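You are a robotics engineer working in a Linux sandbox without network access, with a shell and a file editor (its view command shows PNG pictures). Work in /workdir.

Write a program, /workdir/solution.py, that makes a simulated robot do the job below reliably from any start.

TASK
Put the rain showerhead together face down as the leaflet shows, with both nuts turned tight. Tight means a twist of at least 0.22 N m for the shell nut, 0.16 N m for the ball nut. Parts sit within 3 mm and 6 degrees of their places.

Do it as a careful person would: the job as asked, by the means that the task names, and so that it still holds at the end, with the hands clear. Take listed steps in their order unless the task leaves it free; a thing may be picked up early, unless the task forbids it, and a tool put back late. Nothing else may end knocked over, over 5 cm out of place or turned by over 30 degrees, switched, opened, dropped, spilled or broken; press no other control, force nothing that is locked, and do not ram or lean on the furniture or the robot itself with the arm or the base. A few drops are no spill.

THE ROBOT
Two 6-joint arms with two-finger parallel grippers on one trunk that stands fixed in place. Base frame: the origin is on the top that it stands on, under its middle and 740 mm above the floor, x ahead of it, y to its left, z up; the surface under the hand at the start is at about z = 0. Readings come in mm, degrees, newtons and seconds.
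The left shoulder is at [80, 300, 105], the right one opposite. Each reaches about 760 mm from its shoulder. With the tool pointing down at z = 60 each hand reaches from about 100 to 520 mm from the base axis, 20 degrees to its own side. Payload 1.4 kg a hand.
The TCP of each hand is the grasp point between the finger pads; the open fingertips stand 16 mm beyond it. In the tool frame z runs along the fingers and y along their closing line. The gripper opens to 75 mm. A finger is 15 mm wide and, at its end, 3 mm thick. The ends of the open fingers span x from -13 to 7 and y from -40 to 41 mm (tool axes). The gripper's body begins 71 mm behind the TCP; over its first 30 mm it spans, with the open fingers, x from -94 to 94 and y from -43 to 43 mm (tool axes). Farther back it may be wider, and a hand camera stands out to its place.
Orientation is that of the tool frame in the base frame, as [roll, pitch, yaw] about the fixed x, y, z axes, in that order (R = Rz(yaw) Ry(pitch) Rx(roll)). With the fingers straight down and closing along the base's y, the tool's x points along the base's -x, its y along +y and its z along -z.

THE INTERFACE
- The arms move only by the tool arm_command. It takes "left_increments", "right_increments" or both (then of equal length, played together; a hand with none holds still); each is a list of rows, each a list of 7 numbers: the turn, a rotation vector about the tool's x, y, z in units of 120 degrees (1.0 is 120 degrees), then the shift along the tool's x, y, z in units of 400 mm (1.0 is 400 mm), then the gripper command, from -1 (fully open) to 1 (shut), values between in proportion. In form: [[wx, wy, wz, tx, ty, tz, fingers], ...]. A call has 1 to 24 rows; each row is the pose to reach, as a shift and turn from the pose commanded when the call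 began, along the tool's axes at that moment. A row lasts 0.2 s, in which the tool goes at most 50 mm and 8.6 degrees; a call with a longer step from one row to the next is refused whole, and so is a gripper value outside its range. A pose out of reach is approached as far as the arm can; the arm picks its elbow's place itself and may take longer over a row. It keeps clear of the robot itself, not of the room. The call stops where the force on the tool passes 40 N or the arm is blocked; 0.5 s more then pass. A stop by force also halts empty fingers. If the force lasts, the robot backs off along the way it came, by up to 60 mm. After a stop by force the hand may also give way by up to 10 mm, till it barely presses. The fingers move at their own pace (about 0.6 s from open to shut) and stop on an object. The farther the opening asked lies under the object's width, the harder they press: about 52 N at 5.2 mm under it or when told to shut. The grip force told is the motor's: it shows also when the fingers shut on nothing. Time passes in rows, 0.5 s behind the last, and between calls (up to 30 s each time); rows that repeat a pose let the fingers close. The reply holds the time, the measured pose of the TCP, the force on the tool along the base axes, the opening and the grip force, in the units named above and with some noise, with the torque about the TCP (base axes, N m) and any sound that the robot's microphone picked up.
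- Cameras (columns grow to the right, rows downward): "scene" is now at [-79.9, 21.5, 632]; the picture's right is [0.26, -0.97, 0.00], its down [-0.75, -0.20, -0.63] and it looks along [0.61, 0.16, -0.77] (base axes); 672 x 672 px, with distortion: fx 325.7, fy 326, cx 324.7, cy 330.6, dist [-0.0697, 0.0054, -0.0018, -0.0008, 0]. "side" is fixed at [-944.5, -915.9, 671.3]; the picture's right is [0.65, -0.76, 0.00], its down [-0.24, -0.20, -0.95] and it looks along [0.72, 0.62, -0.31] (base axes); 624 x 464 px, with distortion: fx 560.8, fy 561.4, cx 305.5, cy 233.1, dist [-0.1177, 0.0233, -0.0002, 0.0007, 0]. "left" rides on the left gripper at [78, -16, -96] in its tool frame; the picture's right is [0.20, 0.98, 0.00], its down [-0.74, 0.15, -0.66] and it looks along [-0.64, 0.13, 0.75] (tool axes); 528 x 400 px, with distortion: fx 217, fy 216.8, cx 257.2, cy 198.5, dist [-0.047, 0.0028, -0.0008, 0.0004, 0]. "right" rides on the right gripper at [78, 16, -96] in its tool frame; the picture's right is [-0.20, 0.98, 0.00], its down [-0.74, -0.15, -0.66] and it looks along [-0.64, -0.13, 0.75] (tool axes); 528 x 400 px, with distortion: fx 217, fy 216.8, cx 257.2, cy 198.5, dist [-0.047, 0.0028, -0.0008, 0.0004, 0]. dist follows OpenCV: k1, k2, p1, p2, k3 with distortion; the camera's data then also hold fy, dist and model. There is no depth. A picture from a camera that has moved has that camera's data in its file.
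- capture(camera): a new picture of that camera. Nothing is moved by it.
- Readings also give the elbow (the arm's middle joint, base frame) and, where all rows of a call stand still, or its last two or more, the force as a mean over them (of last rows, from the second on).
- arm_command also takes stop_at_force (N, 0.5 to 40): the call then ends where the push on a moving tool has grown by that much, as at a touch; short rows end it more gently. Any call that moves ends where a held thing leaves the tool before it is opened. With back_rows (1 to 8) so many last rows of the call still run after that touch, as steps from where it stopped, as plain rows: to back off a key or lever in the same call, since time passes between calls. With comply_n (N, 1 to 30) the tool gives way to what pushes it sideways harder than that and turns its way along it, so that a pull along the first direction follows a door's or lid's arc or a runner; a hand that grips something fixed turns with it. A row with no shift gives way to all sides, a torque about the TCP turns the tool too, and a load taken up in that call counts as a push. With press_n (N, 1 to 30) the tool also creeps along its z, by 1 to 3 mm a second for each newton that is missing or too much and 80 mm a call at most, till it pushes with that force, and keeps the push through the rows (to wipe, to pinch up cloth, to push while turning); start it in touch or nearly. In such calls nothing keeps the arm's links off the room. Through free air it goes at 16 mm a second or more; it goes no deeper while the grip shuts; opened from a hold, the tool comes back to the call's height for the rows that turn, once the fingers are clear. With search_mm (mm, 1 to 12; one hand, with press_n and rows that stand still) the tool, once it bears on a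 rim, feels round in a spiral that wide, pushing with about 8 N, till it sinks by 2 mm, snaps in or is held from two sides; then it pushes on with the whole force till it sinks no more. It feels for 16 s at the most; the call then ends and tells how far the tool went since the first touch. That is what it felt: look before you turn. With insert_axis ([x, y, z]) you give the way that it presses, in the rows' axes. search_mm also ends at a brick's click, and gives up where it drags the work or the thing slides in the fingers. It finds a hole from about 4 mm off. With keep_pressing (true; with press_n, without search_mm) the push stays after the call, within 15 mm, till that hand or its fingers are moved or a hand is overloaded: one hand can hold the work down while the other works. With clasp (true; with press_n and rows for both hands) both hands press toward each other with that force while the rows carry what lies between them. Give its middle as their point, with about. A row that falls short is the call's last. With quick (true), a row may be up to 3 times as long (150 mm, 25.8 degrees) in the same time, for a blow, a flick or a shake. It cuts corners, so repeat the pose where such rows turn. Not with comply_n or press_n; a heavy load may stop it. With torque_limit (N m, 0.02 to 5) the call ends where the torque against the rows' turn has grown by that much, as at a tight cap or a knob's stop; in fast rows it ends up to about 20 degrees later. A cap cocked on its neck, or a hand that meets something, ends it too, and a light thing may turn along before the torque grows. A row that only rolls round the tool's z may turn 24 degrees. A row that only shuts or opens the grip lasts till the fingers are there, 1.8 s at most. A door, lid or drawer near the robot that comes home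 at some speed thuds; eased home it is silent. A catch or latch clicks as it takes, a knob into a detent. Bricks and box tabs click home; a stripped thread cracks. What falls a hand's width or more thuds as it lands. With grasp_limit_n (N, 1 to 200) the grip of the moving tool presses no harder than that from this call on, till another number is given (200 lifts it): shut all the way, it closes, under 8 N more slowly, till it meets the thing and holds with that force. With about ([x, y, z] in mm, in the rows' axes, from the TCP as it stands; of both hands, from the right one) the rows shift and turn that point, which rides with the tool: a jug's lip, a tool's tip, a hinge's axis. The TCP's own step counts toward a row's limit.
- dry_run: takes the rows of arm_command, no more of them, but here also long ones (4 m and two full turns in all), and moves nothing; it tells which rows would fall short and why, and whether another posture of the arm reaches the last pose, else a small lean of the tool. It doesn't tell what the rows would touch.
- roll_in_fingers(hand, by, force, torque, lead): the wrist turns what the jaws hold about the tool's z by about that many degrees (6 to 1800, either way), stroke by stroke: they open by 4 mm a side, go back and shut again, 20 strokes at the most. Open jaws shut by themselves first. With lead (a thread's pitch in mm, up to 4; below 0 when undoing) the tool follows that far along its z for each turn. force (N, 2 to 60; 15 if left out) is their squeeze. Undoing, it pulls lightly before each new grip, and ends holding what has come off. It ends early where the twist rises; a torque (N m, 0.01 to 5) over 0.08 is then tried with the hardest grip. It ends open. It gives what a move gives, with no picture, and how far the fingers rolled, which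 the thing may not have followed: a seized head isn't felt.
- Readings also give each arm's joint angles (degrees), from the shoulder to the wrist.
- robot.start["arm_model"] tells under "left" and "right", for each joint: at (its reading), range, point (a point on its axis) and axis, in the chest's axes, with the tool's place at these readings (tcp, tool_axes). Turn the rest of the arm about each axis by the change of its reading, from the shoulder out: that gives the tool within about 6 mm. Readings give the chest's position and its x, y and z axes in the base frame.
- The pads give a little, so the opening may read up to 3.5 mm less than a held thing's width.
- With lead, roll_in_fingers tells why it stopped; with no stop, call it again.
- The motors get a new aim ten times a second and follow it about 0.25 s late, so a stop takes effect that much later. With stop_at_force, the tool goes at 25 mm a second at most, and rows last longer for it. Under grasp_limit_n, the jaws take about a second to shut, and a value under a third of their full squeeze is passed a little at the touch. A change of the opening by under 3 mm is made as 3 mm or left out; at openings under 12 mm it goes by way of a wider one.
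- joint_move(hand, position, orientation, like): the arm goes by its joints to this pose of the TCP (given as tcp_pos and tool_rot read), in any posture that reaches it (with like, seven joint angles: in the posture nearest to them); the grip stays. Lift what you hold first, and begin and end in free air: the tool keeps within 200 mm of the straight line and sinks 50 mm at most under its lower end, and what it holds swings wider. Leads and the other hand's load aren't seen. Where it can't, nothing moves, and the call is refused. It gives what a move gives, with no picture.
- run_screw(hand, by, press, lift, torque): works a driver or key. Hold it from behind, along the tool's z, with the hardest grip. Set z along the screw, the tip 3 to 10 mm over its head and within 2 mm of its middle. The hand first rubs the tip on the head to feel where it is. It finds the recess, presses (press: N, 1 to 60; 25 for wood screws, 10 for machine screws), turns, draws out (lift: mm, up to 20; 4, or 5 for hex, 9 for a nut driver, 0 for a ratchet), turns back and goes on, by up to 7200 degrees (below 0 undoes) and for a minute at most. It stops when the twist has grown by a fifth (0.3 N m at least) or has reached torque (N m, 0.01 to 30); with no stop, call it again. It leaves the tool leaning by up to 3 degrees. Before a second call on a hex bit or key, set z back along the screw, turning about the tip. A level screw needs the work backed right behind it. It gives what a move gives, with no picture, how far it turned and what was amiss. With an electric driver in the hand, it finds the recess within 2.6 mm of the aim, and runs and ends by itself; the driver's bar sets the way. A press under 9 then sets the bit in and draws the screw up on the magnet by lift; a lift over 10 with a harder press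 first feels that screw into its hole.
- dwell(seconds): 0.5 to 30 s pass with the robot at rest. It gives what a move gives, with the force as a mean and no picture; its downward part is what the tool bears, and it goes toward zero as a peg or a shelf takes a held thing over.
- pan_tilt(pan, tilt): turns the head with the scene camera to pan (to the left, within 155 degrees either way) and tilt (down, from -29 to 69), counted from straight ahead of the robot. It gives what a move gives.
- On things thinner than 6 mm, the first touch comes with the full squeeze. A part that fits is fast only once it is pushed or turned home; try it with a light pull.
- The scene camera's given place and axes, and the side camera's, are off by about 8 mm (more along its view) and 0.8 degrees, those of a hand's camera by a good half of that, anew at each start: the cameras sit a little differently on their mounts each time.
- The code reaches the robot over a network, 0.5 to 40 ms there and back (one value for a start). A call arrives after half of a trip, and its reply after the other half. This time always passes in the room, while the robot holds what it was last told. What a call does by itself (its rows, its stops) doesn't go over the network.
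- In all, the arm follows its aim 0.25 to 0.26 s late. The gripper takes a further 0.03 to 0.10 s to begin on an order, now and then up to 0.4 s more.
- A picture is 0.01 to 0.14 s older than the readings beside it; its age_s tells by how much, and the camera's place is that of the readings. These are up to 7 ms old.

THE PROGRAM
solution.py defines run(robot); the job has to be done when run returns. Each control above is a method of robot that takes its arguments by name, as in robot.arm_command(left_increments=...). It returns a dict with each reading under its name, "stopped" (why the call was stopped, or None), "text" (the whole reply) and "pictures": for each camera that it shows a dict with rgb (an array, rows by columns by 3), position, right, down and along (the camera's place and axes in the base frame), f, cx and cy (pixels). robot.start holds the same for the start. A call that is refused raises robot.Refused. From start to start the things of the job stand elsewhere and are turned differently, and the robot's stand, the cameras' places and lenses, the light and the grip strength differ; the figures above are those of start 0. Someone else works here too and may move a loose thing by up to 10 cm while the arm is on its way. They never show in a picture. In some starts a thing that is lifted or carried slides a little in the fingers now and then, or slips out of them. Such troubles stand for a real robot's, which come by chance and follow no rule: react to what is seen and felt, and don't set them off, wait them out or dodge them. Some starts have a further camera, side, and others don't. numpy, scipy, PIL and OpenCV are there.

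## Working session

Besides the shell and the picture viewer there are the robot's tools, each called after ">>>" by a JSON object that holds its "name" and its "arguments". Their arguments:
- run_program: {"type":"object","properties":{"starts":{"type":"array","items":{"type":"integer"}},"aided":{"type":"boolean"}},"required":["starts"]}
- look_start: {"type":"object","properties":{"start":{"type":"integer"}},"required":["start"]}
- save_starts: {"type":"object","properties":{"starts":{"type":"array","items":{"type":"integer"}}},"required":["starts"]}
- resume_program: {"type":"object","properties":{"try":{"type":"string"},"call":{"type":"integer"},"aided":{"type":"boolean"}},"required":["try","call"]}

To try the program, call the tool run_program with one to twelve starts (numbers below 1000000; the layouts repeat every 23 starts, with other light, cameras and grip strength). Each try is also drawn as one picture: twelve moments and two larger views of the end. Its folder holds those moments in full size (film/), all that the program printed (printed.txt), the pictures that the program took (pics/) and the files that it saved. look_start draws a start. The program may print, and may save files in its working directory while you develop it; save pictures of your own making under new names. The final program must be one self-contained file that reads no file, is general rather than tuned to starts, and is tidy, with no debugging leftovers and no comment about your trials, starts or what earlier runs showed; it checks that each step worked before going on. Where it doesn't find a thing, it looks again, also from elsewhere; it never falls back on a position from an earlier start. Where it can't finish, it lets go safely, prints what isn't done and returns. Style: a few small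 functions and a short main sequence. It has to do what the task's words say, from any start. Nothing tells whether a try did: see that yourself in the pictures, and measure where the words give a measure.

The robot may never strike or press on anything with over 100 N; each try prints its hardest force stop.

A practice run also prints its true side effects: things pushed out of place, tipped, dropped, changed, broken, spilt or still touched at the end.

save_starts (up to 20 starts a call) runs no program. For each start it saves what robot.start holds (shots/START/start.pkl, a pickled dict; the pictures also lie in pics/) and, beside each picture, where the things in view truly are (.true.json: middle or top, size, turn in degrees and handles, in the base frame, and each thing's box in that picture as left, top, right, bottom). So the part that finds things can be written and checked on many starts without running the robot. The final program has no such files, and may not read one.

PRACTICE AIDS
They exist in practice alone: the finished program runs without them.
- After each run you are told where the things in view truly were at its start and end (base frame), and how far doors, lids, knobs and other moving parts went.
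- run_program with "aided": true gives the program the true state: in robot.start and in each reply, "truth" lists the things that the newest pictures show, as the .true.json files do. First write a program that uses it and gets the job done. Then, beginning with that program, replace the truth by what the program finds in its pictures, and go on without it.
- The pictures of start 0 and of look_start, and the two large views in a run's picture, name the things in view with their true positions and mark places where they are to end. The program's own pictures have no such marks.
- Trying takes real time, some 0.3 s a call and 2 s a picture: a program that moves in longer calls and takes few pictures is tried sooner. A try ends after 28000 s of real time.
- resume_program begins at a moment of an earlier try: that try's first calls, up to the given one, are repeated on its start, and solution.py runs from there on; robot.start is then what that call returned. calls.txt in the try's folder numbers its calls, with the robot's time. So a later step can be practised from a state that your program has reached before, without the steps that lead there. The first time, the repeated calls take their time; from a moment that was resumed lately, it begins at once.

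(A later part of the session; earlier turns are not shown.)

```bash
cd /workdir; cat src/d_world.py src/e_arm.py
```

```text
from c_vision import *

# ------------------------------------------------- what is known, and how well
# One Kalman filter holds the arms' errors, the cameras' mounts and the parts' poses.

CELL = 3.0
TABLE = np.moveaxis(np.mgrid[-90:930:CELL, -870:990:CELL, 0:1][..., 0], 0, 2)


def carried(T):
    """Takes a small shift and turn from T's own axes to those of its parent."""
    R = T[:3, :3]
    A = np.kron(np.eye(2), R)
    A[:3, 3:] = np.radians(np.cross(T[:3, 3], R.T).T)
    return A


class Body:
    """Something whose pose T is counted from its parent: the room, a hand or the plate."""

    def __init__(self, world, T, sigmas, parent=None):
        self.world, self.T, self.parent = world, T, parent
        self.slot = world.add(self, sigmas)

    def pose(self):
        return self.parent.pose() @ self.T if self.parent else self.T

    def position(self):
        return self.pose()[:3, 3]

    def hangs_from(self, other):
        return self.parent is other or bool(self.parent and self.parent.hangs_from(other))

    def adjust(self, change):
        """Corrects the pose; gives how its unknowns are counted from there."""
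        step = nudged(np.eye(4), change)
        self.T = self.T @ step
        return carried(inverse(step))

    def freedom(self):
        return np.eye(6)

    def motions(self):
        """How the body moves in the room with each unknown of the filter."""
        J = self.parent.motions() if self.parent else np.zeros((6, len(self.world.spread)))
        J[:, self.slot] += carried(self.pose()) @ self.freedom()
        return J

    def seen_from(self, other=None):
        """Its pose as counted from another body, and how that changes with each unknown."""
        T, J = self.pose(), self.motions()
        if other is None:
            return T, carried(inverse(T)) @ J
        return inverse(other.pose()) @ T, carried(inverse(T)) @ (J - other.motions())

    def loosen(self, sigmas):
        self.world.spread[self.slot, self.slot] += np.diag(np.square(sigmas))

    def loosen_along(self, change):
        self.world.spread[self.slot, self.slot] += np.outer(change, change)

    def reset(self, T, sigmas, parent=None):
        self.T, self.parent = T, parent
        self.world.spread[self.slot] = self.world.spread[:, self.slot] = 0
        self.loosen(sigmas)

    def attach(self, parent):
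        F = np.eye(len(self.world.spread))
        self.T, F[self.slot] = self.seen_from(parent)
        self.parent, self.world.spread = parent, F @ self.world.spread @ F.T

    def assume(self, other, T, sigmas):
        """Takes in that the body is at T from the other, within sigmas along and about its own axes."""
        self.world.learn(self, other, T, np.diag(np.asarray(sigmas, float) ** -2))


class Part(Body):
    def __init__(self, world, name):
        super().__init__(world, np.eye(4), np.zeros(6))
        self.name, self.shape, self.known, self.squash = name, SHAPES[name], False, 0.0

    def forget(self):
        self.known, self.squash = False, 0.0
        self.reset(self.pose(), np.zeros(6))

    def squashed(self, marks):
        """The marks as the fingers, which close along y, press them out of shape."""
        across = self.T[1, :3]
        return marks - np.outer((marks[:, :3] - self.shape.middle) @ across * self.squash, np.r_[across, 0, 0, 0, 0])


class World:
    def __init__(self):
        self.bodies, self.spread = [], np.zeros((0, 0))
        self.arms, self.done, self.doubts, self.failed_grasps = [], [], [], []
        self.parts = [Part(self, name) for name in SHAPES for _ in range(6 if name == "nozzle pad" else 1)]
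        self.plate, self.head, self.table = self.parts[0], None, None
        self.backdrop = 1000 - TABLE[..., 0]

    def before_backdrop(self, places):
        """How far places lie in front of the foot of the leaflet and the wall."""
        cells = np.moveaxis((places - TABLE[0, 0])[..., :2] / CELL + 0.5, -1, 0).astype(int)
        return self.backdrop.flat[np.ravel_multi_index(cells, self.backdrop.shape, mode="clip")]

    def assembly(self):
        return [self.plate] + [part for part in self.parts if part.parent is self.plate]

    def missing(self):
        return [part for part in self.parts if not part.known]

    def add(self, body, sigmas):
        self.bodies.append(body)
        self.spread = block_diag(self.spread, np.diag(np.square(sigmas)))
        return slice(len(self.spread) - len(sigmas), len(self.spread))

    def learn(self, body, other, T, information, tug=0):
        """Takes in that the body was found at T as counted from the other."""
        done = np.zeros(len(self.spread))
        for rounds_left in (2, 1, 0):
            expected, H = body.seen_from(other)
            gain = self.spread @ H.T @ np.linalg.inv(np.eye(6) + information @ H @ self.spread @ H.T)
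            change = gain @ (information @ (difference(expected, T) + H @ done) + tug) - done
            settled = np.abs(change).max() < 0.7 or not rounds_left
            spread = self.spread - settled * gain @ information @ (H @ self.spread)
            F = block_diag(*[each.adjust(change[each.slot]) for each in self.bodies])
            self.spread, done = F @ (spread + spread.T) @ F.T / 2, F @ (done + change)
            if settled:
                break

    def solids(self):
        solids = [(part.pose(), part.shape) for part in self.parts if part.known]
        for arm in self.arms:
            solids += [(arm.pose() @ pose([0, side * arm.gap / 2, 0]), FINGERS[side]) for side in FINGERS]
            solids += [(arm.pose(), PALM), (np.eye(4), arm.links())]
        return solids

    def in_sight(self, points, eye, screens=()):
        free = np.ones(len(points), bool)
        for T, solid in [*self.solids(), *screens]:
            if free.any():
                free[free] = ~solid.hides(*(apply(inverse(T), p) for p in (points[free], eye)))
        return free

    def showing(self, picture, camera, part, T):
        """The marks and the surface points that show of a part at T from the camera."""
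        marks, points = part.shape.outline(inverse(T)[:3, 3]), part.shape.points
        screens = [(self.plate.pose(), RIBS)] * (self.plate.known and part is not self.plate)
        both = apply(T, np.vstack([marks[:, :3], points]))
        free = picture.shows(both) & self.in_sight(apply(camera.pose(), both), camera.position(), screens)
        return part.squashed(marks[free[:len(marks)]]), points[free[len(marks):]]

    def match(self, picture, camera, part, guesses=((0,) * 6,)):
        """Fits the part to the picture near where it is expected; None if too little of it shows."""
        expected, H = part.seen_from(camera)
        spread, shape, tries = H @ self.spread @ H.T, part.shape, []
        if not picture.shows(apply(expected, [shape.middle]), -shape.radius / 2)[0]:
            return None
        for T in [nudged(expected, guess) for guess in guesses]:
            marks, surface = self.showing(picture, camera, part, T)
            if len(marks) >= 14:
                tries.append((*picture.slide(T, marks, spread, shape.colour, surface), marks, surface))
        if not tries:
            return None
        T, _, marks, surface = max(tries, key=lambda each: each[1])
        found = picture.refine(T, marks, expected, spread)
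        if shape.period == 60 and spread[5, 5] > 25:
            T = max((found.T @ upright(0, yaw) for yaw in np.arange(-30, 30, 1.2)), key=lambda T: picture.agreement(T, shape.marks))
            turned = self.showing(picture, camera, part, T)[0]
            found = picture.refine(T, turned, expected, spread) if len(turned) >= 14 else found
        depth = np.r_[inverse(found.T)[:3, 3] * (0.002 + part.squash / 5), 0, 0, 0]
        blur = np.eye(6) + found.information @ np.outer(depth, depth)
        found.information, found.tug = np.linalg.solve(blur, found.information), np.linalg.solve(blur, found.tug)
        found.colour = 1.0
        if shape.colour and len(surface):
            found.colour = picture.likeness(shape.colour, picture.project(apply(found.T, surface))[None]).mean()
        needed = 0.4 + 0.02 * min(np.sqrt(np.trace(spread[:3, :3])), 6)
        found.good = found.agreement > needed and found.colour > 0.5 and found.surprise < 25
        return found

    def observe(self, picture, camera, parts, guesses=((0,) * 6,)):
        """Learns from each of the parts that the picture shows where expected, and gives those."""
        seen = []
        for part in parts:
            found = self.match(picture, camera, part, guesses)
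            if found and found.good:
                self.learn(part, camera, found.T, found.information, found.tug)
                seen.append(part)
        return seen
from d_world import *

# -------------------------------------------------------------------- arms

FRICTION = np.array([0.4, 0.38, 0.55, 0.75, 0.6, 0.6])    # how far a joint trails its aim
BINDING = np.array([0, 0.08, 0.08, 0.5, 0.5, 0.5])        # and how much farther for each N m
STIFFNESS = np.repeat([1.4, 0.175], 3)                    # N m for each degree short of its aim
OFFSET = np.array([0, 0.7, 1.0, 3.5, 2.0, 4.0])           # how far its zero may be out
SAG = np.array([0, 0.04, 0.04, 0.35, 0.7, 0.3])           # how far it gives for each N m
BACKLASH = np.array([0.11, 0.04, 0, 0.05, 0.09, 0.09])
WANDER = np.array([0.08, 0.06, 0.06, 0.1, 0.1, 0.1])      # what these leave unexplained
WRIST_DRAG = 0.26                                         # N m that a pressing hand may lose in rolling
FIXTURES = [(0, 0, 50, 700)] + [(x, y, 72, 150) for x, y, _ in BASES.values()]    # x, y, radius, height


class Trouble(Exception):
    """A step did not work out."""


def camera_pose(data):
    U, _, V = np.linalg.svd(np.array([data["right"], data["down"], data["along"]], float).T)
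    return pose(data["position"], U @ V)


def eased(*stops, pace=1.0):
    """A path through sets of joint angles that slows down gently at each."""
    path = []
    for start, end in zip(stops, stops[1:]):
        distance, angle = norm(difference(forward(start), forward(end)).reshape(2, 3))
        count = int(max(distance / 40, np.abs(end - start).max() / 9, angle / 10) / pace) + 2 * (end is not start)
        path += [start + (end - start) * (1 - np.cos(np.pi * (k + 1) / count)) / 2 for k in range(count)]
    return path or [stops[-1]]


def above(T, height):
    """A pose, as counted from the arm's foot, raised by that height; near the shoulder it also moves outward."""
    return pose(height * (UP + heading(bearing(T[:3, 3])) * (norm(T[:2, 3]) < 185) / 4)) @ T


class Arm(Body):
    """An arm; as a body it is the tool frame, where it truly is."""

    def __init__(self, world, robot, hand):
        self.robot, self.hand, self.base = robot, hand, BASES[hand]
        self.inward = -np.sign(self.base[1])
        foot = Body(world, pose(self.base, turn([0.15, -0.9, 0])), [12, 8, 5, 0.3, 0.4, 0.7])
        super().__init__(world, np.eye(4), np.r_[OFFSET, SAG / 2 + 0.02, [0.04] * 6, WANDER], foot)
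        self.errors = np.array([np.zeros(6), SAG, -BACKLASH, np.zeros(6)])
        self.lead, self.least_kick = np.array([-FRICTION, FRICTION]), np.array([[1.3, 1.1]] * 2)
        self.q = self.aim = self.angles(robot.start)
        self.side, self.fingers, self.load = np.zeros(6), -1.0, None
        self.read(robot.start)
        mount = inverse(pose(self.base) @ forward(self.q)) @ camera_pose(robot.start["pictures"][hand])
        self.camera = Body(world, mount, [3.5, 3.5, 7, 0.35, 0.35, 0.35], self)

    def angles(self, reply):
        R = Rotation.from_euler("xyz", reply[self.hand + "_tool_rot"], degrees=True).as_matrix()
        return joints_for(pose(reply[self.hand + "_tcp_pos"] - self.base, R))

    def read(self, reply):
        q = self.angles(reply)
        kept = 0.95 * np.exp(-np.abs(q - self.q) / 15)
        scale = np.ones(len(self.world.spread))
        scale[self.slot][-6:] = kept
        self.world.spread *= np.outer(scale, scale)
        self.errors[3] *= kept
        self.loosen(np.r_[np.zeros(18), WANDER * np.sqrt(1 - kept ** 2)])
        self.side, self.q = self.causes(q)[2], q
        self.gap, self.squeeze = reply[self.hand + "_finger_gap"], reply[self.hand + "_gripper_force"]
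        self.adjust(np.zeros(24))

    def causes(self, q):
        return np.array([np.ones(6), gravity_torques(q), np.clip(self.side + (q - self.q) / 0.2, -1, 1), np.ones(6)])

    def true_angles(self, q):
        return q + np.sum(self.errors * self.causes(q), axis=0)

    def adjust(self, change):
        self.errors += change.reshape(4, 6)
        self.T = forward(self.true_angles(self.q))
        return np.eye(24)

    def freedom(self):
        q = self.true_angles(self.q)
        J = np.array([difference(self.T, forward(q + step)) for step in np.eye(6) * 0.01]).T * 100
        return np.hstack([J * cause for cause in self.causes(self.q)])

    def pose_at(self, q):
        return self.parent.T @ forward(self.true_angles(q))

    def joints_to(self, T):
        wanted = joints_for(inverse(self.parent.T) @ T)
        q = wanted - (self.true_angles(self.q) - self.q)
        return q + wanted - self.true_angles(q)

    def look(self, *parts):
        """Takes a picture and learns from the parts; gives those that were found."""
        self.picture = Picture(self.robot.capture(camera=self.hand)["pictures"][self.hand])
        return self.world.observe(self.picture, self.camera, parts)

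    def links(self):
        joints = np.vstack([np.zeros(3), chain(self.q)[0][:4]]) + self.base
        joints = np.vstack([joints, apply(self.pose(), [(-44, 0, -105), (70, 0, -120)])])
        centres = np.linspace(joints[:-1], joints[1:], 8).reshape(-1, 3)
        return Balls(np.c_[centres, np.tile([55, 48, 48, 42, 42, 25], 8)])

    def room(self, q, gap=None, ignore=()):
        """The least distance from the hand at q, and what it holds, to anything else."""
        balls = gripper_balls(self.gap if gap is None else gap, self.inward)
        if self.load:
            rim = apply(self.load.T, circle(self.load.shape.radius * 0.9, 0)[::2, :3])
            balls = np.vstack([balls, np.c_[rim, np.zeros(len(rim))], np.r_[self.load.T[:3, 3], 0]])
        centres, radii = apply(self.pose_at(q), balls[:, :3]), balls[:, 3]
        posts = FIXTURES[:1]
        for part in self.world.parts:
            if part.known and part not in ignore and not part.hangs_from(self):
                x, y, z = part.position()
                posts += [(x, y, radius, z + height) for radius, height in part.shape.tiers]
        for other in self.world.arms:
            if other is not self and other not in ignore:
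                theirs = gripper_balls(other.gap, other.inward)
                posts += [(x, y, radius + 60, 500) for (x, y, _), radius in zip(apply(other.pose(), theirs[:, :3]), theirs[:, 3])]
        posts = np.array(posts)
        beside, over = norm(centres[:, None, :2] - posts[:, :2]) - posts[:, 2], centres[:, 2:] - posts[:, 3]
        shoulder, elbow = chain(q)[0][:2]
        limbs = apply(self.parent.T, [UP * 30, UP * 70, *np.linspace(shoulder, elbow, 8)])
        to_limbs = (norm(centres[:, None] - limbs).min(1) - 45 - radii)[radii > 0]
        to_table = centres[:, 2] + 25 * (balls[:, 2] > -40)
        to_backdrop = self.world.before_backdrop(centres) + centres[:, 2] / 4
        return min(to_limbs.min(), np.min([np.maximum(beside, over).min(1), to_table, to_backdrop] - radii))

    def clears_body(self, path):
        """Whether the robot lets the hand take a path, also somewhat nearer to its own foot or to the mast."""
        poses = [forward(path[round(k)]) for k in np.linspace(0, len(path) - 1, 25)[1:]]
        for post in (np.zeros(3), -self.base):
            ways = np.array([(post - T[:3, 3]) * [1, 1, 0] for T in poses])
            if norm(ways).min() < 220:
                nearer = [joints_for(pose(min(2 * k, 9) * unit(ways[k])) @ T) for k, T in enumerate(poses)]
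                if "robot's body" in self.robot.dry_run(**self.rows(nearer))["text"]:
                    return False
        return True

    def rows(self, aims):
        steps = np.array([difference(forward(self.aim), forward(q)) for q in aims])
        return {self.hand + "_increments": np.c_[steps[:, 3:] / 120, steps[:, :3] / 400, [self.fingers] * len(aims)].tolist()}

    def call(self, control, **arguments):
        try:
            reply = getattr(self.robot, control)(**arguments)
        except self.robot.Refused as refusal:
            self.aim = self.q
            raise Trouble(f"the {self.hand} arm refused: {refusal}") from refusal
        for arm in self.world.arms:
            arm.read(reply)
        return reply

    def set_aim(self, aim):
        """Aims at joint angles outright, whatever the arm was aiming at before."""
        T = pose(self.base) @ forward(aim)
        angles = Rotation.from_matrix(T[:3, :3]).as_euler("xyz", degrees=True)
        self.call("joint_move", hand=self.hand, position=T[:3, 3].tolist(), orientation=angles.tolist())
        self.aim = aim

    def play(self, aims, **options):
        aims = np.clip(aims, JOINT_LOW, JOINT_HIGH)
        for chunk in np.array_split(aims, (len(aims) + 23) // 24):
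            reply = self.call("arm_command", **self.rows(chunk), **options)
            self.aim = chunk[-1]
            if reply["stopped"] or "out of reach" in reply["text"]:
                self.set_aim(self.q)
                raise Trouble(f"the {self.hand} arm stopped: {reply['stopped'] or 'out of reach'}")

    def led(self, q, sides):
        """The aim that takes the joints to q when they come from these sides."""
        return q + self.lead.mean(0) + sides * (np.ptp(self.lead, axis=0) / 2 + BINDING * np.abs(gravity_torques(q)))

    def follow(self, path, free=True):
        """Goes through joint angles, leading each joint by its friction; in free air that is learnt anew."""
        path = np.vstack([self.q, path])
        steps = np.diff(path, axis=0)
        sides = np.sign(steps) * (np.ptp(path, axis=0) > 0.25)
        aims = [self.led(path[0], 0.6 * sides[0]), *map(self.led, path[1:], sides)]
        self.play(aims + aims[-1:], quick=True)
        if free:
            if np.any(np.abs(self.q - path[-1]) > np.repeat([1.3, 2.5], 3)):
                self.set_aim(self.aim)
            if np.any(norm(difference(forward(self.q), forward(path[-1])).reshape(2, 3)) > [32, 7]):
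                self.set_aim(self.q)
                raise Trouble(f"something is in the way of the {self.hand} arm")
            trail = self.aim - self.q - np.outer([-1, 1], BINDING * np.abs(gravity_torques(self.q)))
            moved = self.q - path[-min(len(path), 5)]
            self.lead += 0.3 * (trail - self.lead) * [moved < -0.3, moved > 0.3]
            self.lead = np.clip([np.minimum(self.lead[0], trail[0] + 0.2), np.maximum(self.lead[1], trail[1] - 0.2)], -2, 2)

    def straight(self, T, pace=12.0, free=True):
        start = self.pose()
        change = difference(start, T)
        count = int(max(norm(change[:3]) / pace, norm(change[3:]) / 6)) + 2
        self.follow([self.joints_to(nudged(start, change * (k + 1) / count)) for k in range(count)], free)

    def lifted(self, q, height):
        """Joint angles with the TCP at least that high: straight above, or else by leaning back."""
        T = forward(q)
        rise = height - T[2, 3]
        if rise < 5:
            return q
        higher = joints_for(above(T, rise))
        if spare_travel(higher) > 3 and higher[2] > 25:
            return higher
        return self.lifted(q - [0, 4, 0, 1, 0, 0], height)

    def drawn_in(self, q, reach):
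        """Joint angles with the hand drawn in to about that reach, to swing round."""
        T = forward(q)
        ways = np.arange(norm(T[:2, 3]) - reach, 45, -20)
        nearer = [joints_for(pose(-heading(bearing(T[:3, 3])) * way) @ T) for way in ways]
        return next((each for each in nearer if each[2] < 145), q)

    def routes(self, goal, height):
        """The stops on the way to the goal, to swing round at that height: drawn in, or in the posture of either end."""
        hanging = self.position()[2] - self.load.position()[2] if self.load else TIP[2]
        start, end = (self.lifted(q, height + hanging) for q in (self.q, goal))
        swings = [[self.drawn_in(q, reach) for q in (start, end)] for reach in (345, 290)]
        swings += [[np.r_[start[0], end[1:]]], [np.r_[end[0], start[1:]]]]
        direct = [[]] * bool(height == 0 or abs(end[0] - start[0]) < 12)
        return [[self.q, start, *stops, end, goal] for stops in direct + swings * (height > 0)]

    def travel(self, T):
        """Goes to T over or round whatever is in the way."""
        goal, best, most = self.joints_to(T), None, -ANY
        needed = min(18, self.room(self.q) - 2, self.room(goal) - 2)
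        heights = (0, 52, 75, 100, 125, 150, 175)[int(norm((T - self.pose())[:2, 3]) > 50):]
        for stops in (stops for height in heights for stops in self.routes(goal, height)):
            path = eased(*stops, pace=0.5)
            room = min(needed, *map(self.room, path))
            if room > most and not self.clears_body(path):
                room -= 100
            if room > most:
                best, most = stops, room
            if room == needed:
                break
        self.follow(eased(*best, pace=0.6 if self.load else 1))

    def wrist_correction(self, T, point):
        """The turns of shoulder, wrist pitch and wrist yaw that take a point of the tool to where T has it."""
        here = apply(self.pose(), point)
        q = self.true_angles(self.q)
        J = np.array([apply(self.parent.T @ forward(q + 0.1 * np.eye(6)[j]), point) - here for j in (1, 3, 4)]).T * 10
        turns = np.linalg.solve(J, apply(T, point) - here)
        return turns, turns * norm(J.T)

    def poise(self, T, point, height, tolerance):
        """Waits that high over T, so that the shoulder alone brings the point down on its place."""
        for attempt in range(14):
            turns, misses = self.wrist_correction(T, point)
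            goal = self.pose_at(self.joints_to(T) - [0, height * turns[0] / misses[0], 0, 0, 0, 0])
            askew = np.abs(difference(self.pose(), goal)[3:]).max()
            if misses[0] < 2 or attempt < 4 and (askew > 1.5 or abs(misses[0] - height) > 3 or norm(misses[1:]) > 5):
                self.straight(goal)
            elif np.abs(misses[1:]).max() > tolerance:
                self.nudge(np.clip(turns[1:], -0.8, 0.8) * (np.abs(misses[1:]) > 0.7 * tolerance))
            else:
                break

    def nudge(self, turns):
        """Pitches and yaws the wrist a little. A joint can't creep, so it gets a short kick."""
        start, still, sides = self.pose(), self.led(self.q, 0), np.sign(turns)
        which = (sides > 0).astype(int), [0, 1]
        kick = np.r_[0, 0, 0, sides * self.least_kick[which] + 2.3 * turns, 0]
        self.play([still, still + kick, still], quick=True)
        short = (turns + self.wrist_correction(start, TIP)[0][1:]) * sides
        self.least_kick[which] = np.clip(self.least_kick[which] + np.clip(1.5 * short, -0.3, 0.3), 0.5, 2.5)

    def height_over(self, T, point):
        return (apply(self.pose(), point) - apply(T, point))[2]

    def dip(self, T, point, beyond=0.0):
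        """Lowers the shoulder till the point is as low as T has it, or beyond; gives the height left."""
        turns, misses = self.wrist_correction(raised(T, -beyond), point)
        self.follow([self.q + [0, turns[0] * share, 0, 0, 0, 0] for share in (0.4, 0.75, 1)], free=not beyond)
        return self.height_over(T, point)

    def rise(self, height):
        """Goes up, as far as it can, till the TCP is that high."""
        for lift in np.arange(height - self.position()[2], 3, -5):
            T = pose(self.base) @ above(pose(-self.base) @ self.pose(), lift)
            if spare_travel(self.joints_to(T)) > 0:
                return self.straight(T)

    def pressing(self, q, point, force):
        """How far the aim has to lie beyond q for a point of the tool to press down with that force."""
        heights = [apply(self.pose_at(q + step), point)[2] for step in np.eye(7, 6)]
        return -force * np.degrees(np.subtract(heights[:6], heights[6])) / 1000 / STIFFNESS

    def bear_down(self, path, force):
        """Goes through joint angles while the fingertips press down with that force."""
        aims = [self.led(q, sides) + self.pressing(q, TIP, force) for q, sides in zip(path[1:], np.sign(np.diff(path, axis=0)))]
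        self.play(aims + aims[-1:], quick=True)

    def relax(self):
        self.play(np.linspace(self.aim, self.led(self.q, 0), 4)[1:], quick=True)

    def press(self, T, point, force):
        """Presses down toward T and eases off; gives the height left."""
        q = self.joints_to(T)
        self.play(np.linspace(self.aim, self.led(q, 0) + self.pressing(q, point, force), 6)[[1, 2, 3, 4, 5, 5]], quick=True)
        left = self.height_over(T, point)
        self.relax()
        return left

    def open(self, gap=75.0):
        """Opens the fingers, and only then lifts the limit on their squeeze."""
        was_shut, self.fingers = self.fingers == 1, 1 - min(gap, 75) / 37.5
        if was_shut:
            self.play([self.aim])
        self.play([self.aim] * 2, grasp_limit_n=200)

    def shut(self, force):
        self.fingers = 1.0
        self.play([self.aim] * 3, grasp_limit_n=force)


def rest(arm):
    facing = -5 * arm.inward
    T = pointing(arm.base + heading(facing) * 190 + UP * 140, facing, 10)
    if norm(T[:3, 3] - arm.position()) > 20:
        arm.travel(T)
```

```bash
cd /workdir; cat src/f_survey.py src/g_handling.py
```

```text
from e_arm import *

# ---------------------------------------------------------- finding things

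FROM_BASE = np.min([norm(TABLE - base) for base in BASES.values()], axis=0)
WORK_SPOT = np.array([230.0, 0.0, 0.0])    # both hands reach it from straight above

# The share of its marks that has to agree before a patch is taken for the part.
PROOF = {"face plate": 0.44, "jet ring": 0.56, "spreader disc": 0.64, "back shell": 0.7,
         "shell nut": 0.7, "ball seat": 0.68, "ball joint": 0.55, "ball nut": 0.65, "inlet strainer": 0.48}

# Outlooks for a hand's camera: the arm's swing and the hand's twist toward the middle, its lean and its reach.
NEAR_OUTLOOKS = [(15, 20, 0, 230), (40, -40, 5, 230), (25, 50, 20, 260), (-5, -25, 15, 270)]
FAR_OUTLOOKS = [(-30, 0, 10, 200), (-70, 0, 10, 200), (-70, 80, 0, 190), (-20, 95, 0, 190), (5, 0, 30, 340),
                (50, 50, 0, 200), (50, -95, 0, 190), (0, -95, 0, 190)]


class Head(Body):
    """The head with the scene camera."""

    def __init__(self, world, robot):
        super().__init__(world, np.eye(4), np.zeros(6))
        self.robot, self.camera = robot, Body(world, np.eye(4), [6, 6, 10, 0.6, 0.6, 0.6], self)

    def pan(self, angle):
        self.robot.pan_tilt(pan=angle, tilt=52)

    def look(self, *parts):
        data = self.robot.capture(camera="scene")["pictures"]["scene"]
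        self.reset(camera_pose(data), [1, 1, 1, 0.1, 0.1, 0.1])
        self.picture = Picture(data)
        return self.world.observe(self.picture, self.camera, parts)


def calibrate_mount(arm):
    """Finds how the camera sits on the hand from the outline of the fingers, held up against the room."""
    facing = 15 * arm.inward
    arm.follow(eased(arm.q, joints_for(pointing(heading(facing) * 230 + UP * 330, facing, 65))))
    for depths in (np.arange(-18, 19, 3), [0]):
        arm.look()
        expected, H = arm.seen_from(arm.camera)
        spread = H @ arm.world.spread @ H.T
        marks = mirrored(FINGER_EDGES + np.eye(7)[1] * arm.gap / 2)
        tries = [arm.picture.slide(raised(expected, depth), marks, spread) for depth in depths]
        found = arm.picture.refine(max(tries, key=lambda each: each[1])[0], marks, expected, spread)
        if found.agreement > 0.6:
            arm.world.learn(arm, arm.camera, found.T, found.information, found.tug)


def ring_mean(image, inner, outer):
    reach = int(outer / CELL) + 1
    distance = np.hypot(*np.mgrid[-reach:reach + 1, -reach:reach + 1]) * CELL
    kernel = ramp(distance, outer + 1.5, outer - 1.5) * ramp(distance, inner - 2, inner + 1)
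    return cv2.filter2D(np.float32(image), -1, kernel / kernel.sum())


def clearance(world, places, but=None):
    """How far places on the table are from the nearest thing."""
    things = FIXTURES + [(*part.position()[:2], part.shape.radius, 0) for part in world.parts
                         if part.known and part.parent is None and part is not but]
    distances = [norm(places[..., :2] - [x, y]) - radius for x, y, radius, _ in things]
    return np.min([*distances, world.before_backdrop(places)], axis=0)


def patches(eye, shape):
    """The likeliest places for a part, with a score: patches of its size and colour with bare table round them."""
    picture, height = eye.picture, min(0.7 * shape.height, 20) if shape.radius < 30 else 7
    points = apply(inverse(eye.camera.pose()), TABLE.reshape(-1, 3) + UP * height)
    shown = (picture.shows(points) & (norm(points) < (3 + shape.radius / 75) * picture.focal[0])).reshape(FROM_BASE.shape)
    pixels = picture.project(points).reshape(*shown.shape, 2)
    _, saturation, value = cv2.split(cv2.cvtColor(sample(picture.soft, pixels), cv2.COLOR_RGB2HSV))
    level = np.median(np.r_[value[shown & (FROM_BASE < 500) & (TABLE[..., 0] > 100)], 60])
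    grey, bright = ramp(saturation, 0.3, 0.15) * shown, ramp(value / level, 1.4, 1.9)
    bare = grey * (1 - bright)
    if shape.colour == "black":
        like = ramp(value * ring_mean(bare, 30, 50) / (ring_mean(value * bare, 30, 50) + 0.01), 0.97, 0.8) * bare
    elif shape.colour:
        like = picture.likeness(shape.colour, pixels) * shown
    else:
        like = np.maximum(bright, ramp(sample(picture.slope, pixels) / level, 0.04, 0.1)) * cv2.erode(grey, np.ones((3, 3)))
        like *= cv2.dilate(bright * grey, np.ones((int(shape.radius / 2) | 1,) * 2))
    rim = shape.radius + 4 + height * 0.8
    inside = ring_mean(like, shape.profile[:, 0].min() * (height < 10), 24 if shape.slab else shape.radius)
    around = ring_mean(bare * (1 - like), rim, rim + 12) / np.maximum(ring_mean(shown, rim, rim + 12), 0.7)
    score = np.minimum(inside, 0.5 + inside / 3) * ramp(around, 0.3, 1) * (FROM_BASE < 870)
    peaks = (score == ndimage.maximum_filter(score, int(shape.radius / CELL) + 9)) & (score > 0.25)
    peaks[peaks] = shown[peaks] & (clearance(eye.world, TABLE[peaks]) > shape.radius / 3)
    peaks[peaks] = eye.world.in_sight(TABLE[peaks] + UP * height, eye.camera.position())
    best = np.argsort(-score[peaks])[:8 if shape.slab else 4]
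    return zip(score[peaks][best], TABLE[peaks][best])


def try_at(eye, part, place):
    """Fits a part that is not found yet to the picture, as standing near a place."""
    period, loose = part.shape.period, 2 + part.shape.radius / 12
    part.reset(inverse(eye.camera.pose()) @ upright(place), [loose, loose, 1, 1, 1, period], eye.camera)
    part.loosen_along(np.r_[inverse(part.T)[:3, 3] * 0.015, 0, 0, 0])
    part.known = True
    yaws = np.arange(0, period or 1, 12) - period / 2
    found = part.world.match(eye.picture, eye.camera, part, np.outer(yaws, np.eye(6)[5]))
    part.forget()
    return found


def discover(eye):
    """Looks in the eye's newest picture for the parts that are not found yet."""
    world, finds = eye.world, []
    for name, part in {part.name: part for part in world.missing()}.items():
        for score, place in patches(eye, part.shape):
            found = try_at(eye, part, place)
            if found and found.colour > 0.5 and len(found.marks) > 0.45 * len(part.shape.marks):
                doubts = sum(name == other and norm(place - where) < 25 for other, where in world.doubts)
                finds.append((found.agreement - PROOF.get(name, 0.55) + min(score - 0.65, 0) / 2 - 0.1 * doubts, name, found))
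    for merit, name, found in sorted(finds, key=lambda each: -each[0]):
        part = next((part for part in world.missing() if part.name == name), None)
        T = eye.camera.pose() @ found.T
        if merit > 0 and part and clearance(world, T[:3, 3]) > part.shape.radius / 3:
            part.reset(upright(T[:3, 3] * [1, 1, 0], bearing(T[:3, 0])), [50, 50, 0.1, 0.05, 0.05, 20 * bool(part.shape.period)])
            world.learn(part, eye.camera, found.T, found.information, found.tug)
            part.known = bool(clearance(world, part.position()) > part.shape.radius / 3)


def scan(eye):
    """Takes a picture, gets its bearings from the parts that it knows, and looks for the others."""
    def order(part):
        return part.shape.colour not in HUES, part.name == "nozzle pad", norm(part.position() - eye.camera.position())

    eye.look(*sorted((part for part in eye.world.parts if part.known and part.parent is None and
                      (order(part)[2] < 520 or isinstance(eye, Head) and not order(part)[0])), key=order))
    discover(eye)


def scan_from_head(world, pans=(5, 45, -35)):
    for pan in pans:
        if world.missing():
            world.head.pan(pan)
            scan(world.head)


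def scan_from_hand(arm, swing, twist, lean, reach):
    arm.fingers = -1.0
    arm.travel(pointing(arm.base + heading(swing * arm.inward) * reach + UP * 150, (swing + twist) * arm.inward, lean))
    scan(arm)


def map_backdrop(head):
    """Maps where the leaflet and the wall rise from the table: they are bright, and far larger than any part."""
    head.pan(0)
    head.look(*[part for part in head.world.parts if part.known and part.shape.colour in HUES])
    pixels = head.picture.project(apply(inverse(head.camera.pose()), TABLE.reshape(-1, 3)))
    value = sample(head.picture.soft, pixels.reshape(*FROM_BASE.shape, 2)).max(2)
    between_arms = (TABLE[..., 0] > 300) & (np.abs(TABLE[..., 1]) < 0.8 * TABLE[..., 0])
    level = np.median(value[norm(TABLE - WORK_SPOT) < 250])
    bright = ring_mean((value > 1.6 * level) & between_arms & (clearance(head.world, TABLE) > 8), 0, 9) > 0.5
    bright = cv2.morphologyEx(np.uint8(ndimage.binary_fill_holes(bright)), cv2.MORPH_OPEN, cv2.getStructuringElement(cv2.MORPH_ELLIPSE, (11, 11)))
    _, labels, sizes, _ = cv2.connectedComponentsWithStats(bright)
    tall = (bright > 0) & (sizes[labels, cv2.CC_STAT_AREA] > (180 / CELL) ** 2)
    head.world.backdrop = CELL * (ndimage.distance_transform_edt(~tall) - ndimage.distance_transform_edt(tall))


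def search(world):
    """Looks from more and more places till every part is found."""
    for arm in world.arms:
        rest(arm)
    scan_from_head(world)
    for arm in world.arms:
        for outlook in FAR_OUTLOOKS + NEAR_OUTLOOKS:
            if world.missing():
                scan_from_hand(arm, *outlook)
                scan_from_head(world, [-35 * arm.inward])
        rest(arm)


def survey(world):
    """Finds the parts, and by them how far the arms' readings are out."""
    starts = [arm.robot.start[arm.hand + "_tcp_pos"] for arm in world.arms]
    for arm in world.arms:
        arm.set_aim(arm.q - [0, 4, 0, 0, 0, 0])
        calibrate_mount(arm)
        rest(arm)
    scan_from_head(world)
    for arm in world.arms:
        for outlook in NEAR_OUTLOOKS:
            scan_from_hand(arm, *outlook)
        rest(arm)
    search(world)
    map_backdrop(world.head)
    corners = [part.position() for part in world.parts if part.known] + starts + list(BASES.values())
    world.table = ConvexHull(np.array(corners)[:, :2]).equations
from f_survey import *

# ---------------------------------------------------------------- handling

# How a part is held: its width there, the height of the fingertips, the force,
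# how much wider the fingers open for it, and how far beside its axis they close.
Grip = namedtuple("Grip", "width height force play beside", defaults=(20, 0))
GRIPS = {
    "face plate": Grip(26, 56, 45), "jet ring": Grip(48, 3, 8), "nozzle pad": Grip(12.5, 10.5, 6),
    "spreader disc": Grip(39.7, 5.5, 30), "stem seal": Grip(7, 3.9, 10, 10, 15.4), "back shell": Grip(42, 25, 40),
    "shell nut": Grip(42, 3.5, 50), "flow limiter": Grip(18, 6, 15), "ball seat": Grip(25.8, 2, 10),
    "ball joint": Grip(20.6, 23, 25), "ball nut": Grip(35, 12, 50), "inlet strainer": Grip(19, 9.5, 15),
}
SOFTNESS = {"jet ring": 0.0058, "nozzle pad": 0.009}    # share of the width for each newton
Grasp = namedtuple("Grasp", "cost facing lean arm")


def other_arm(arm):
    return next(each for each in arm.world.arms if each is not arm)


def awkwardness(arm, T, gap=None, ignore=()):
    """How near the pose is to the joints' ends or to other things; over 100 it won't do."""
    q = arm.joints_to(T)
    spare = min(spare_travel(q), (q[2] - 12) / 6)
    if spare < 1:
        return 1000 - spare
    room = arm.room(q, gap, [*ignore, *arm.world.arms])
    return 3 * max(8 - spare, 0) + 3 * max(10 - room, 0) + 100 * (room < 0) + abs(q[5]) / 10 + abs(q[4]) / 5


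def grasp_pose(part, facing, lean):
    """The tool pose that holds a part, and the point of the tool that lies on its axis."""
    grip = GRIPS[part.name]
    pinch = TIP + [lean / 12, grip.beside, 0]
    height = grip.height + (5.7 - abs(pinch[0])) * np.sin(np.radians(abs(lean)))
    T = pointing(apply(part.pose(), UP * height), facing, lean) @ pose(-pinch)
    return raised(T, grip.beside * slope_across(part, T)), pinch


def slope_across(part, T):
    """How steeply a cocked part falls along the closing line of a tool pose."""
    return part.pose()[:3, 2] @ T[:3, 1]


def choose_grasp(part, leans, later):
    """The grasp that suits best, both here and, as later(arm, held) rates it, where the part goes."""
    world, gap, grasps = part.world, GRIPS[part.name].width + GRIPS[part.name].play, []
    for arm in world.arms:
        way = part.position() - arm.base
        for lean, twist in product(leans, range(-105, 106, 15)) if part.position()[1] * arm.inward < 120 else ():
            T = grasp_pose(part, bearing(way) + twist, lean)[0]
            cost = abs(lean - leans[0]) / 2 + norm(way) / 40 + 30 * (norm(way) > 330 + 4 * lean)
            cost += 15 * sum(norm(difference(T, other)) < 25 for other in world.failed_grasps)
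            cost += awkwardness(arm, T, gap, world.assembly() if part.parent else [part])
            cost += 120 * abs(slope_across(part, T) - norm(part.pose()[:2, 2]) * bool(GRIPS[part.name].beside))
            grasps.append((Grasp(cost, bearing(way) + twist, lean, arm), T))
    best = Grasp(200, 0, 0, None)
    for grasp, T in sorted(grasps, key=lambda each: each[0].cost):
        if grasp.cost < best.cost:
            arm = grasp.arm
            cost = grasp.cost + later(arm, inverse(T) @ part.pose())
            if cost < best.cost and any(arm.clears_body(eased(*stops)) for stops in arm.routes(arm.joints_to(T), 60)):
                best = grasp._replace(cost=cost)
    return best


def landmarks(part):
    """The things near a part by which a camera gets its bearings."""
    if part.parent or part is part.world.plate:
        return [each for each in part.world.assembly() if each is not part]
    others = [each for each in part.world.parts if each.known and each.parent is None and each is not part]
    return sorted(others, key=lambda each: norm(each.position() - part.position()))[:4]


def jostled(world, distance):
    world.plate.loosen([distance, distance, 0, 0, 0, min(distance, 10)])


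def sight(arm, part):
    """Finds the part, or what it bears, in the hand's newest picture, about where it is thought to be."""
    world = arm.world
    borne = [each for each in world.done if each.parent is part]
    for slack in (3, 9):
        part.loosen([slack, slack, slack / 5, slack / 9, slack / 9, 12 * bool(part.shape.period)])
        if world.observe(arm.picture, arm.camera, [part, *borne]):
            return
    if borne:
        jostled(world, 35)
    else:
        world.doubts.append((part.name, part.position()))
        part.forget()
    raise Trouble(f"the {part.name} is not where it was")


def hover(arm, T, part):
    arm.travel(arm.pose_at(arm.lifted(arm.joints_to(T), part.position()[2] + part.shape.height + 45)))


def close_on(arm, part, facing, lean):
    T, pinch = grasp_pose(part, facing, lean)
    left = -ANY
    for attempt in range(6):
        if left < 0:
            arm.poise(T, pinch, 6, 0.8)
        left = arm.dip(raised(T, -0.5), pinch)
        if abs(left) < 1.8 + 0.3 * attempt:
            break
    arm.shut(GRIPS[part.name].force)
    if not grips(arm, part):
        raise Trouble(f"the fingers did not close on the {part.name}")


def grips(arm, part):
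    return max(GRIPS[part.name].width - 8, 2) < arm.gap < GRIPS[part.name].width + 1.5


def take_hold(part, grasp):
    _, facing, lean, arm = grasp
    grip = GRIPS[part.name]
    rest(other_arm(arm))
    T = grasp_pose(part, facing, lean)[0]
    arm.world.failed_grasps.append(T)
    hover(arm, T, part)
    arm.open()
    arm.look(*landmarks(part) * int(arm.q[2] > 55))
    sight(arm, part)
    arm.fingers = 1 - (grip.width + grip.play) / 37.5
    arm.poise(*grasp_pose(part, facing, lean), 6, 5)
    arm.look()
    sight(arm, part)
    close_on(arm, part, facing, lean)
    arm.world.failed_grasps.pop()
    part.attach(arm)
    arm.load = part
    part.loosen([1, 1, 0.5, 2, 2, 2])
    part.squash = SOFTNESS.get(part.name, 0) * max(arm.squeeze, 2.2 * (grip.width - arm.gap) - 1.3)
    is_centred(arm, part)
    return arm


def pick(part, grasp):
    arm = take_hold(part, grasp)
    arm.follow(eased(arm.q, arm.lifted(arm.q, arm.T[2, 3] + 35)))
    arm.look()
    check_load(arm)
    return arm


def is_centred(arm, part):
    """Takes in that the fingers have brought the part in line with them and midway between them."""
    axis = part.T[:3, 2]
    part.T = pose(TIP, turn(np.degrees(np.cross(axis, unit(axis * [1, 0, 1]))))) @ pose(-TIP) @ part.T
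    grip, across = GRIPS[part.name], part.T[1, :3]
    contact = UP * (grip.height + 3)
    slope = np.r_[across, np.radians(np.cross(contact, across))] / 0.4
    arm.world.learn(part, arm, part.T, np.outer(slope, slope), -slope * (apply(part.T, contact)[1] - grip.beside) / 0.4)


def check_load(arm):
    """Finds in the hand's newest picture how the part sits in the fingers, in which it may have slid."""
    part, world = arm.load, arm.world
    if not grips(arm, part):
        raise Trouble(f"the {part.name} is not in the hand")
    motions, best, to_beat = carried(inverse(part.T) @ pose(0.7 * TIP)).T, None, 0
    for slack, swings, needed in ((0.3, [0], 0), (2, [0], 0.5), (5, range(-30, 31, 10), 0.62)):
        for motion in (motions[0], motions[2], 2 * motions[4]):
            part.loosen_along(motion * slack)
        found = world.match(arm.picture, arm.camera, part, np.outer(swings, motions[4]))
        if found and found.good and found.agreement > max(needed, to_beat) and found.surprise < 10 and len(found.marks) > 4 * slack:
            best, to_beat = found, found.agreement + 0.08 + 5 / len(found.marks)
        if best is found if best else slack < 5:
            spread = world.spread.copy()
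        if not found or to_beat > 0.85:
            break
    world.spread = spread
    if best:
        world.learn(part, arm.camera, best.T, best.information, best.tug)


def overhang(arm):
    """How far the held part reaches below the fingertips."""
    return apply(inverse(arm.load.T), FINGER)[:, 2].min()


def let_go(arm, parent=None):
    part, arm.load = arm.load, None
    part.attach(parent)
    part.squash = 0.0
    part.loosen([1, 1, 1.5, 2, 2, 2])
    arm.open(GRIPS[part.name].width + 0.7 * GRIPS[part.name].play)


def holding(arm, T):
    """The tool pose that has the held part at T, and the point of the tool under the part's middle."""
    return T @ inverse(arm.load.T), arm.load.T[:3, 3]


def best_yaw(arm, part, held, place):
    """The cost and the yaw at which a part, held like this, is best set down at a place."""
    return min((awkwardness(arm, upright(place, yaw) @ inverse(held), GRIPS[part.name].width + 15, [part]), yaw)
               for yaw in range(0, 360, 20))


def set_down(arm, place):
    part = arm.load
    T = upright(place, best_yaw(arm, part, part.T, place)[1])
    arm.travel(holding(arm, raised(T, 25))[0])
    arm.look()
    check_load(arm)
    arm.poise(*holding(arm, T), 6, 5)
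    arm.dip(*holding(arm, T), beyond=2)
    let_go(arm)
    flat = upright(part.position() * [1, 1, 0], bearing(part.T[:3, 0]))
    part.assume(None, flat, [ANY, ANY, 0.1, 0.05, 0.05, ANY])
    arm.rise(part.shape.height + 45)
    arm.look()
    sight(arm, part)


def free_spot(arm, part):
    """The cost and the place of a spot on the table that is free, handy and out of the way."""
    world, radius = arm.world, part.shape.radius
    places = np.array([arm.base + heading(swing) * reach for reach in range(200, 400, 15) for swing in range(-100, 101, 3)])
    room = clearance(world, places, part) - radius
    if part is not world.plate:
        room = np.minimum(room, norm(places - WORK_SPOT) - 95 - radius)
    outside = (places[:, :2] @ world.table[:, :2].T + world.table[:, 2]).max(1) + radius - 30
    costs = (np.maximum(55 - room, 0) + 1000 * (room < 12) + 2 * np.maximum(outside, 0)
             + np.abs(norm(places - arm.base) - 280) / 8 + norm(places - part.position()) / 60)
    return costs.min(), places[costs.argmin()]


def drag_nearer(part):
    """Draws a part that is too far for a grasp toward an arm, with the shut fingers pressed on its top.

    A wide part is hooked by its bore. A narrow one would tip that way, so it is pressed on its far rim.
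    """
    world, wide = part.world, part.shape.radius > 60
    arm = min(world.arms, key=lambda arm: norm(part.position() - arm.base))
    way = part.position() - arm.base
    beyond = unit(way) * (-5 if wide else part.shape.profile[:, 0].max() + 4)

    def touching(lean, roll):
        top = apply(part.pose(), UP * (part.shape.height - 3 * wide)) + beyond
        return pointing(top, bearing(way), lean) @ upright(0, roll) @ pose(-TIP)

    def cost(lean, roll, pull):
        shifts = np.outer([0, 0.25, 0.5, 0.75, 1], pull)
        scraping = max(part.shape.radius + 15 - clearance(world, part.position() + shifts[1:], part).min(), 0)
        return max(awkwardness(arm, pose(shift) @ touching(lean, roll), 0, [part]) for shift in shifts) + lean / 2 + 2 * scraping

    pulls = [heading(bearing(way) + aside) * -np.clip(norm(way) - 625, 60, 160) for aside in (0, 12, -12, 25, -25)]
    *stance, pull = min(product(range(45, 80 if wide else 70, 5), (-90, 90), pulls), key=lambda each: cost(*each))
    if cost(*stance, pull) > 500:
        raise Trouble(f"the {part.name} is out of reach")
    rest(other_arm(arm))
    rest(arm)
    arm.shut(20)
    hover(arm, touching(*stance), part)
    arm.look()
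    sight(arm, part)
    T = touching(*stance)
    arm.poise(T, TIP, 10, 2)
    arm.dip(T, TIP, beyond=1)
    arm.bear_down([arm.q, *[arm.joints_to(pose(pull * share) @ T) for share in np.linspace(0, 1, 20) ** 1.5]], 4)
    arm.relax()
    arm.rise(part.shape.height + 45)
    rest(arm)
    part.forget()
    search(world)


def move(part, spots):
    """Moves a part on the table; spots gives each arm's cost and place for it."""
    def later(arm, held):
        return spots[arm][0] + best_yaw(arm, part, held, spots[arm][1])[0]

    for _ in range(3):
        if min(norm(part.position() - base) for base in BASES.values()) > 675 and part.known:
            drag_nearer(part)
    grasp = choose_grasp(part, (15, 25, 0, 35, 42, 47, 55, -10, -20), later)
    if not grasp.arm or not part.known:
        raise Trouble(f"the {part.name} is out of reach")
    set_down(pick(part, grasp), spots[grasp.arm][1])


def put_aside(part):
    move(part, {arm: free_spot(arm, part) for arm in part.world.arms})
```

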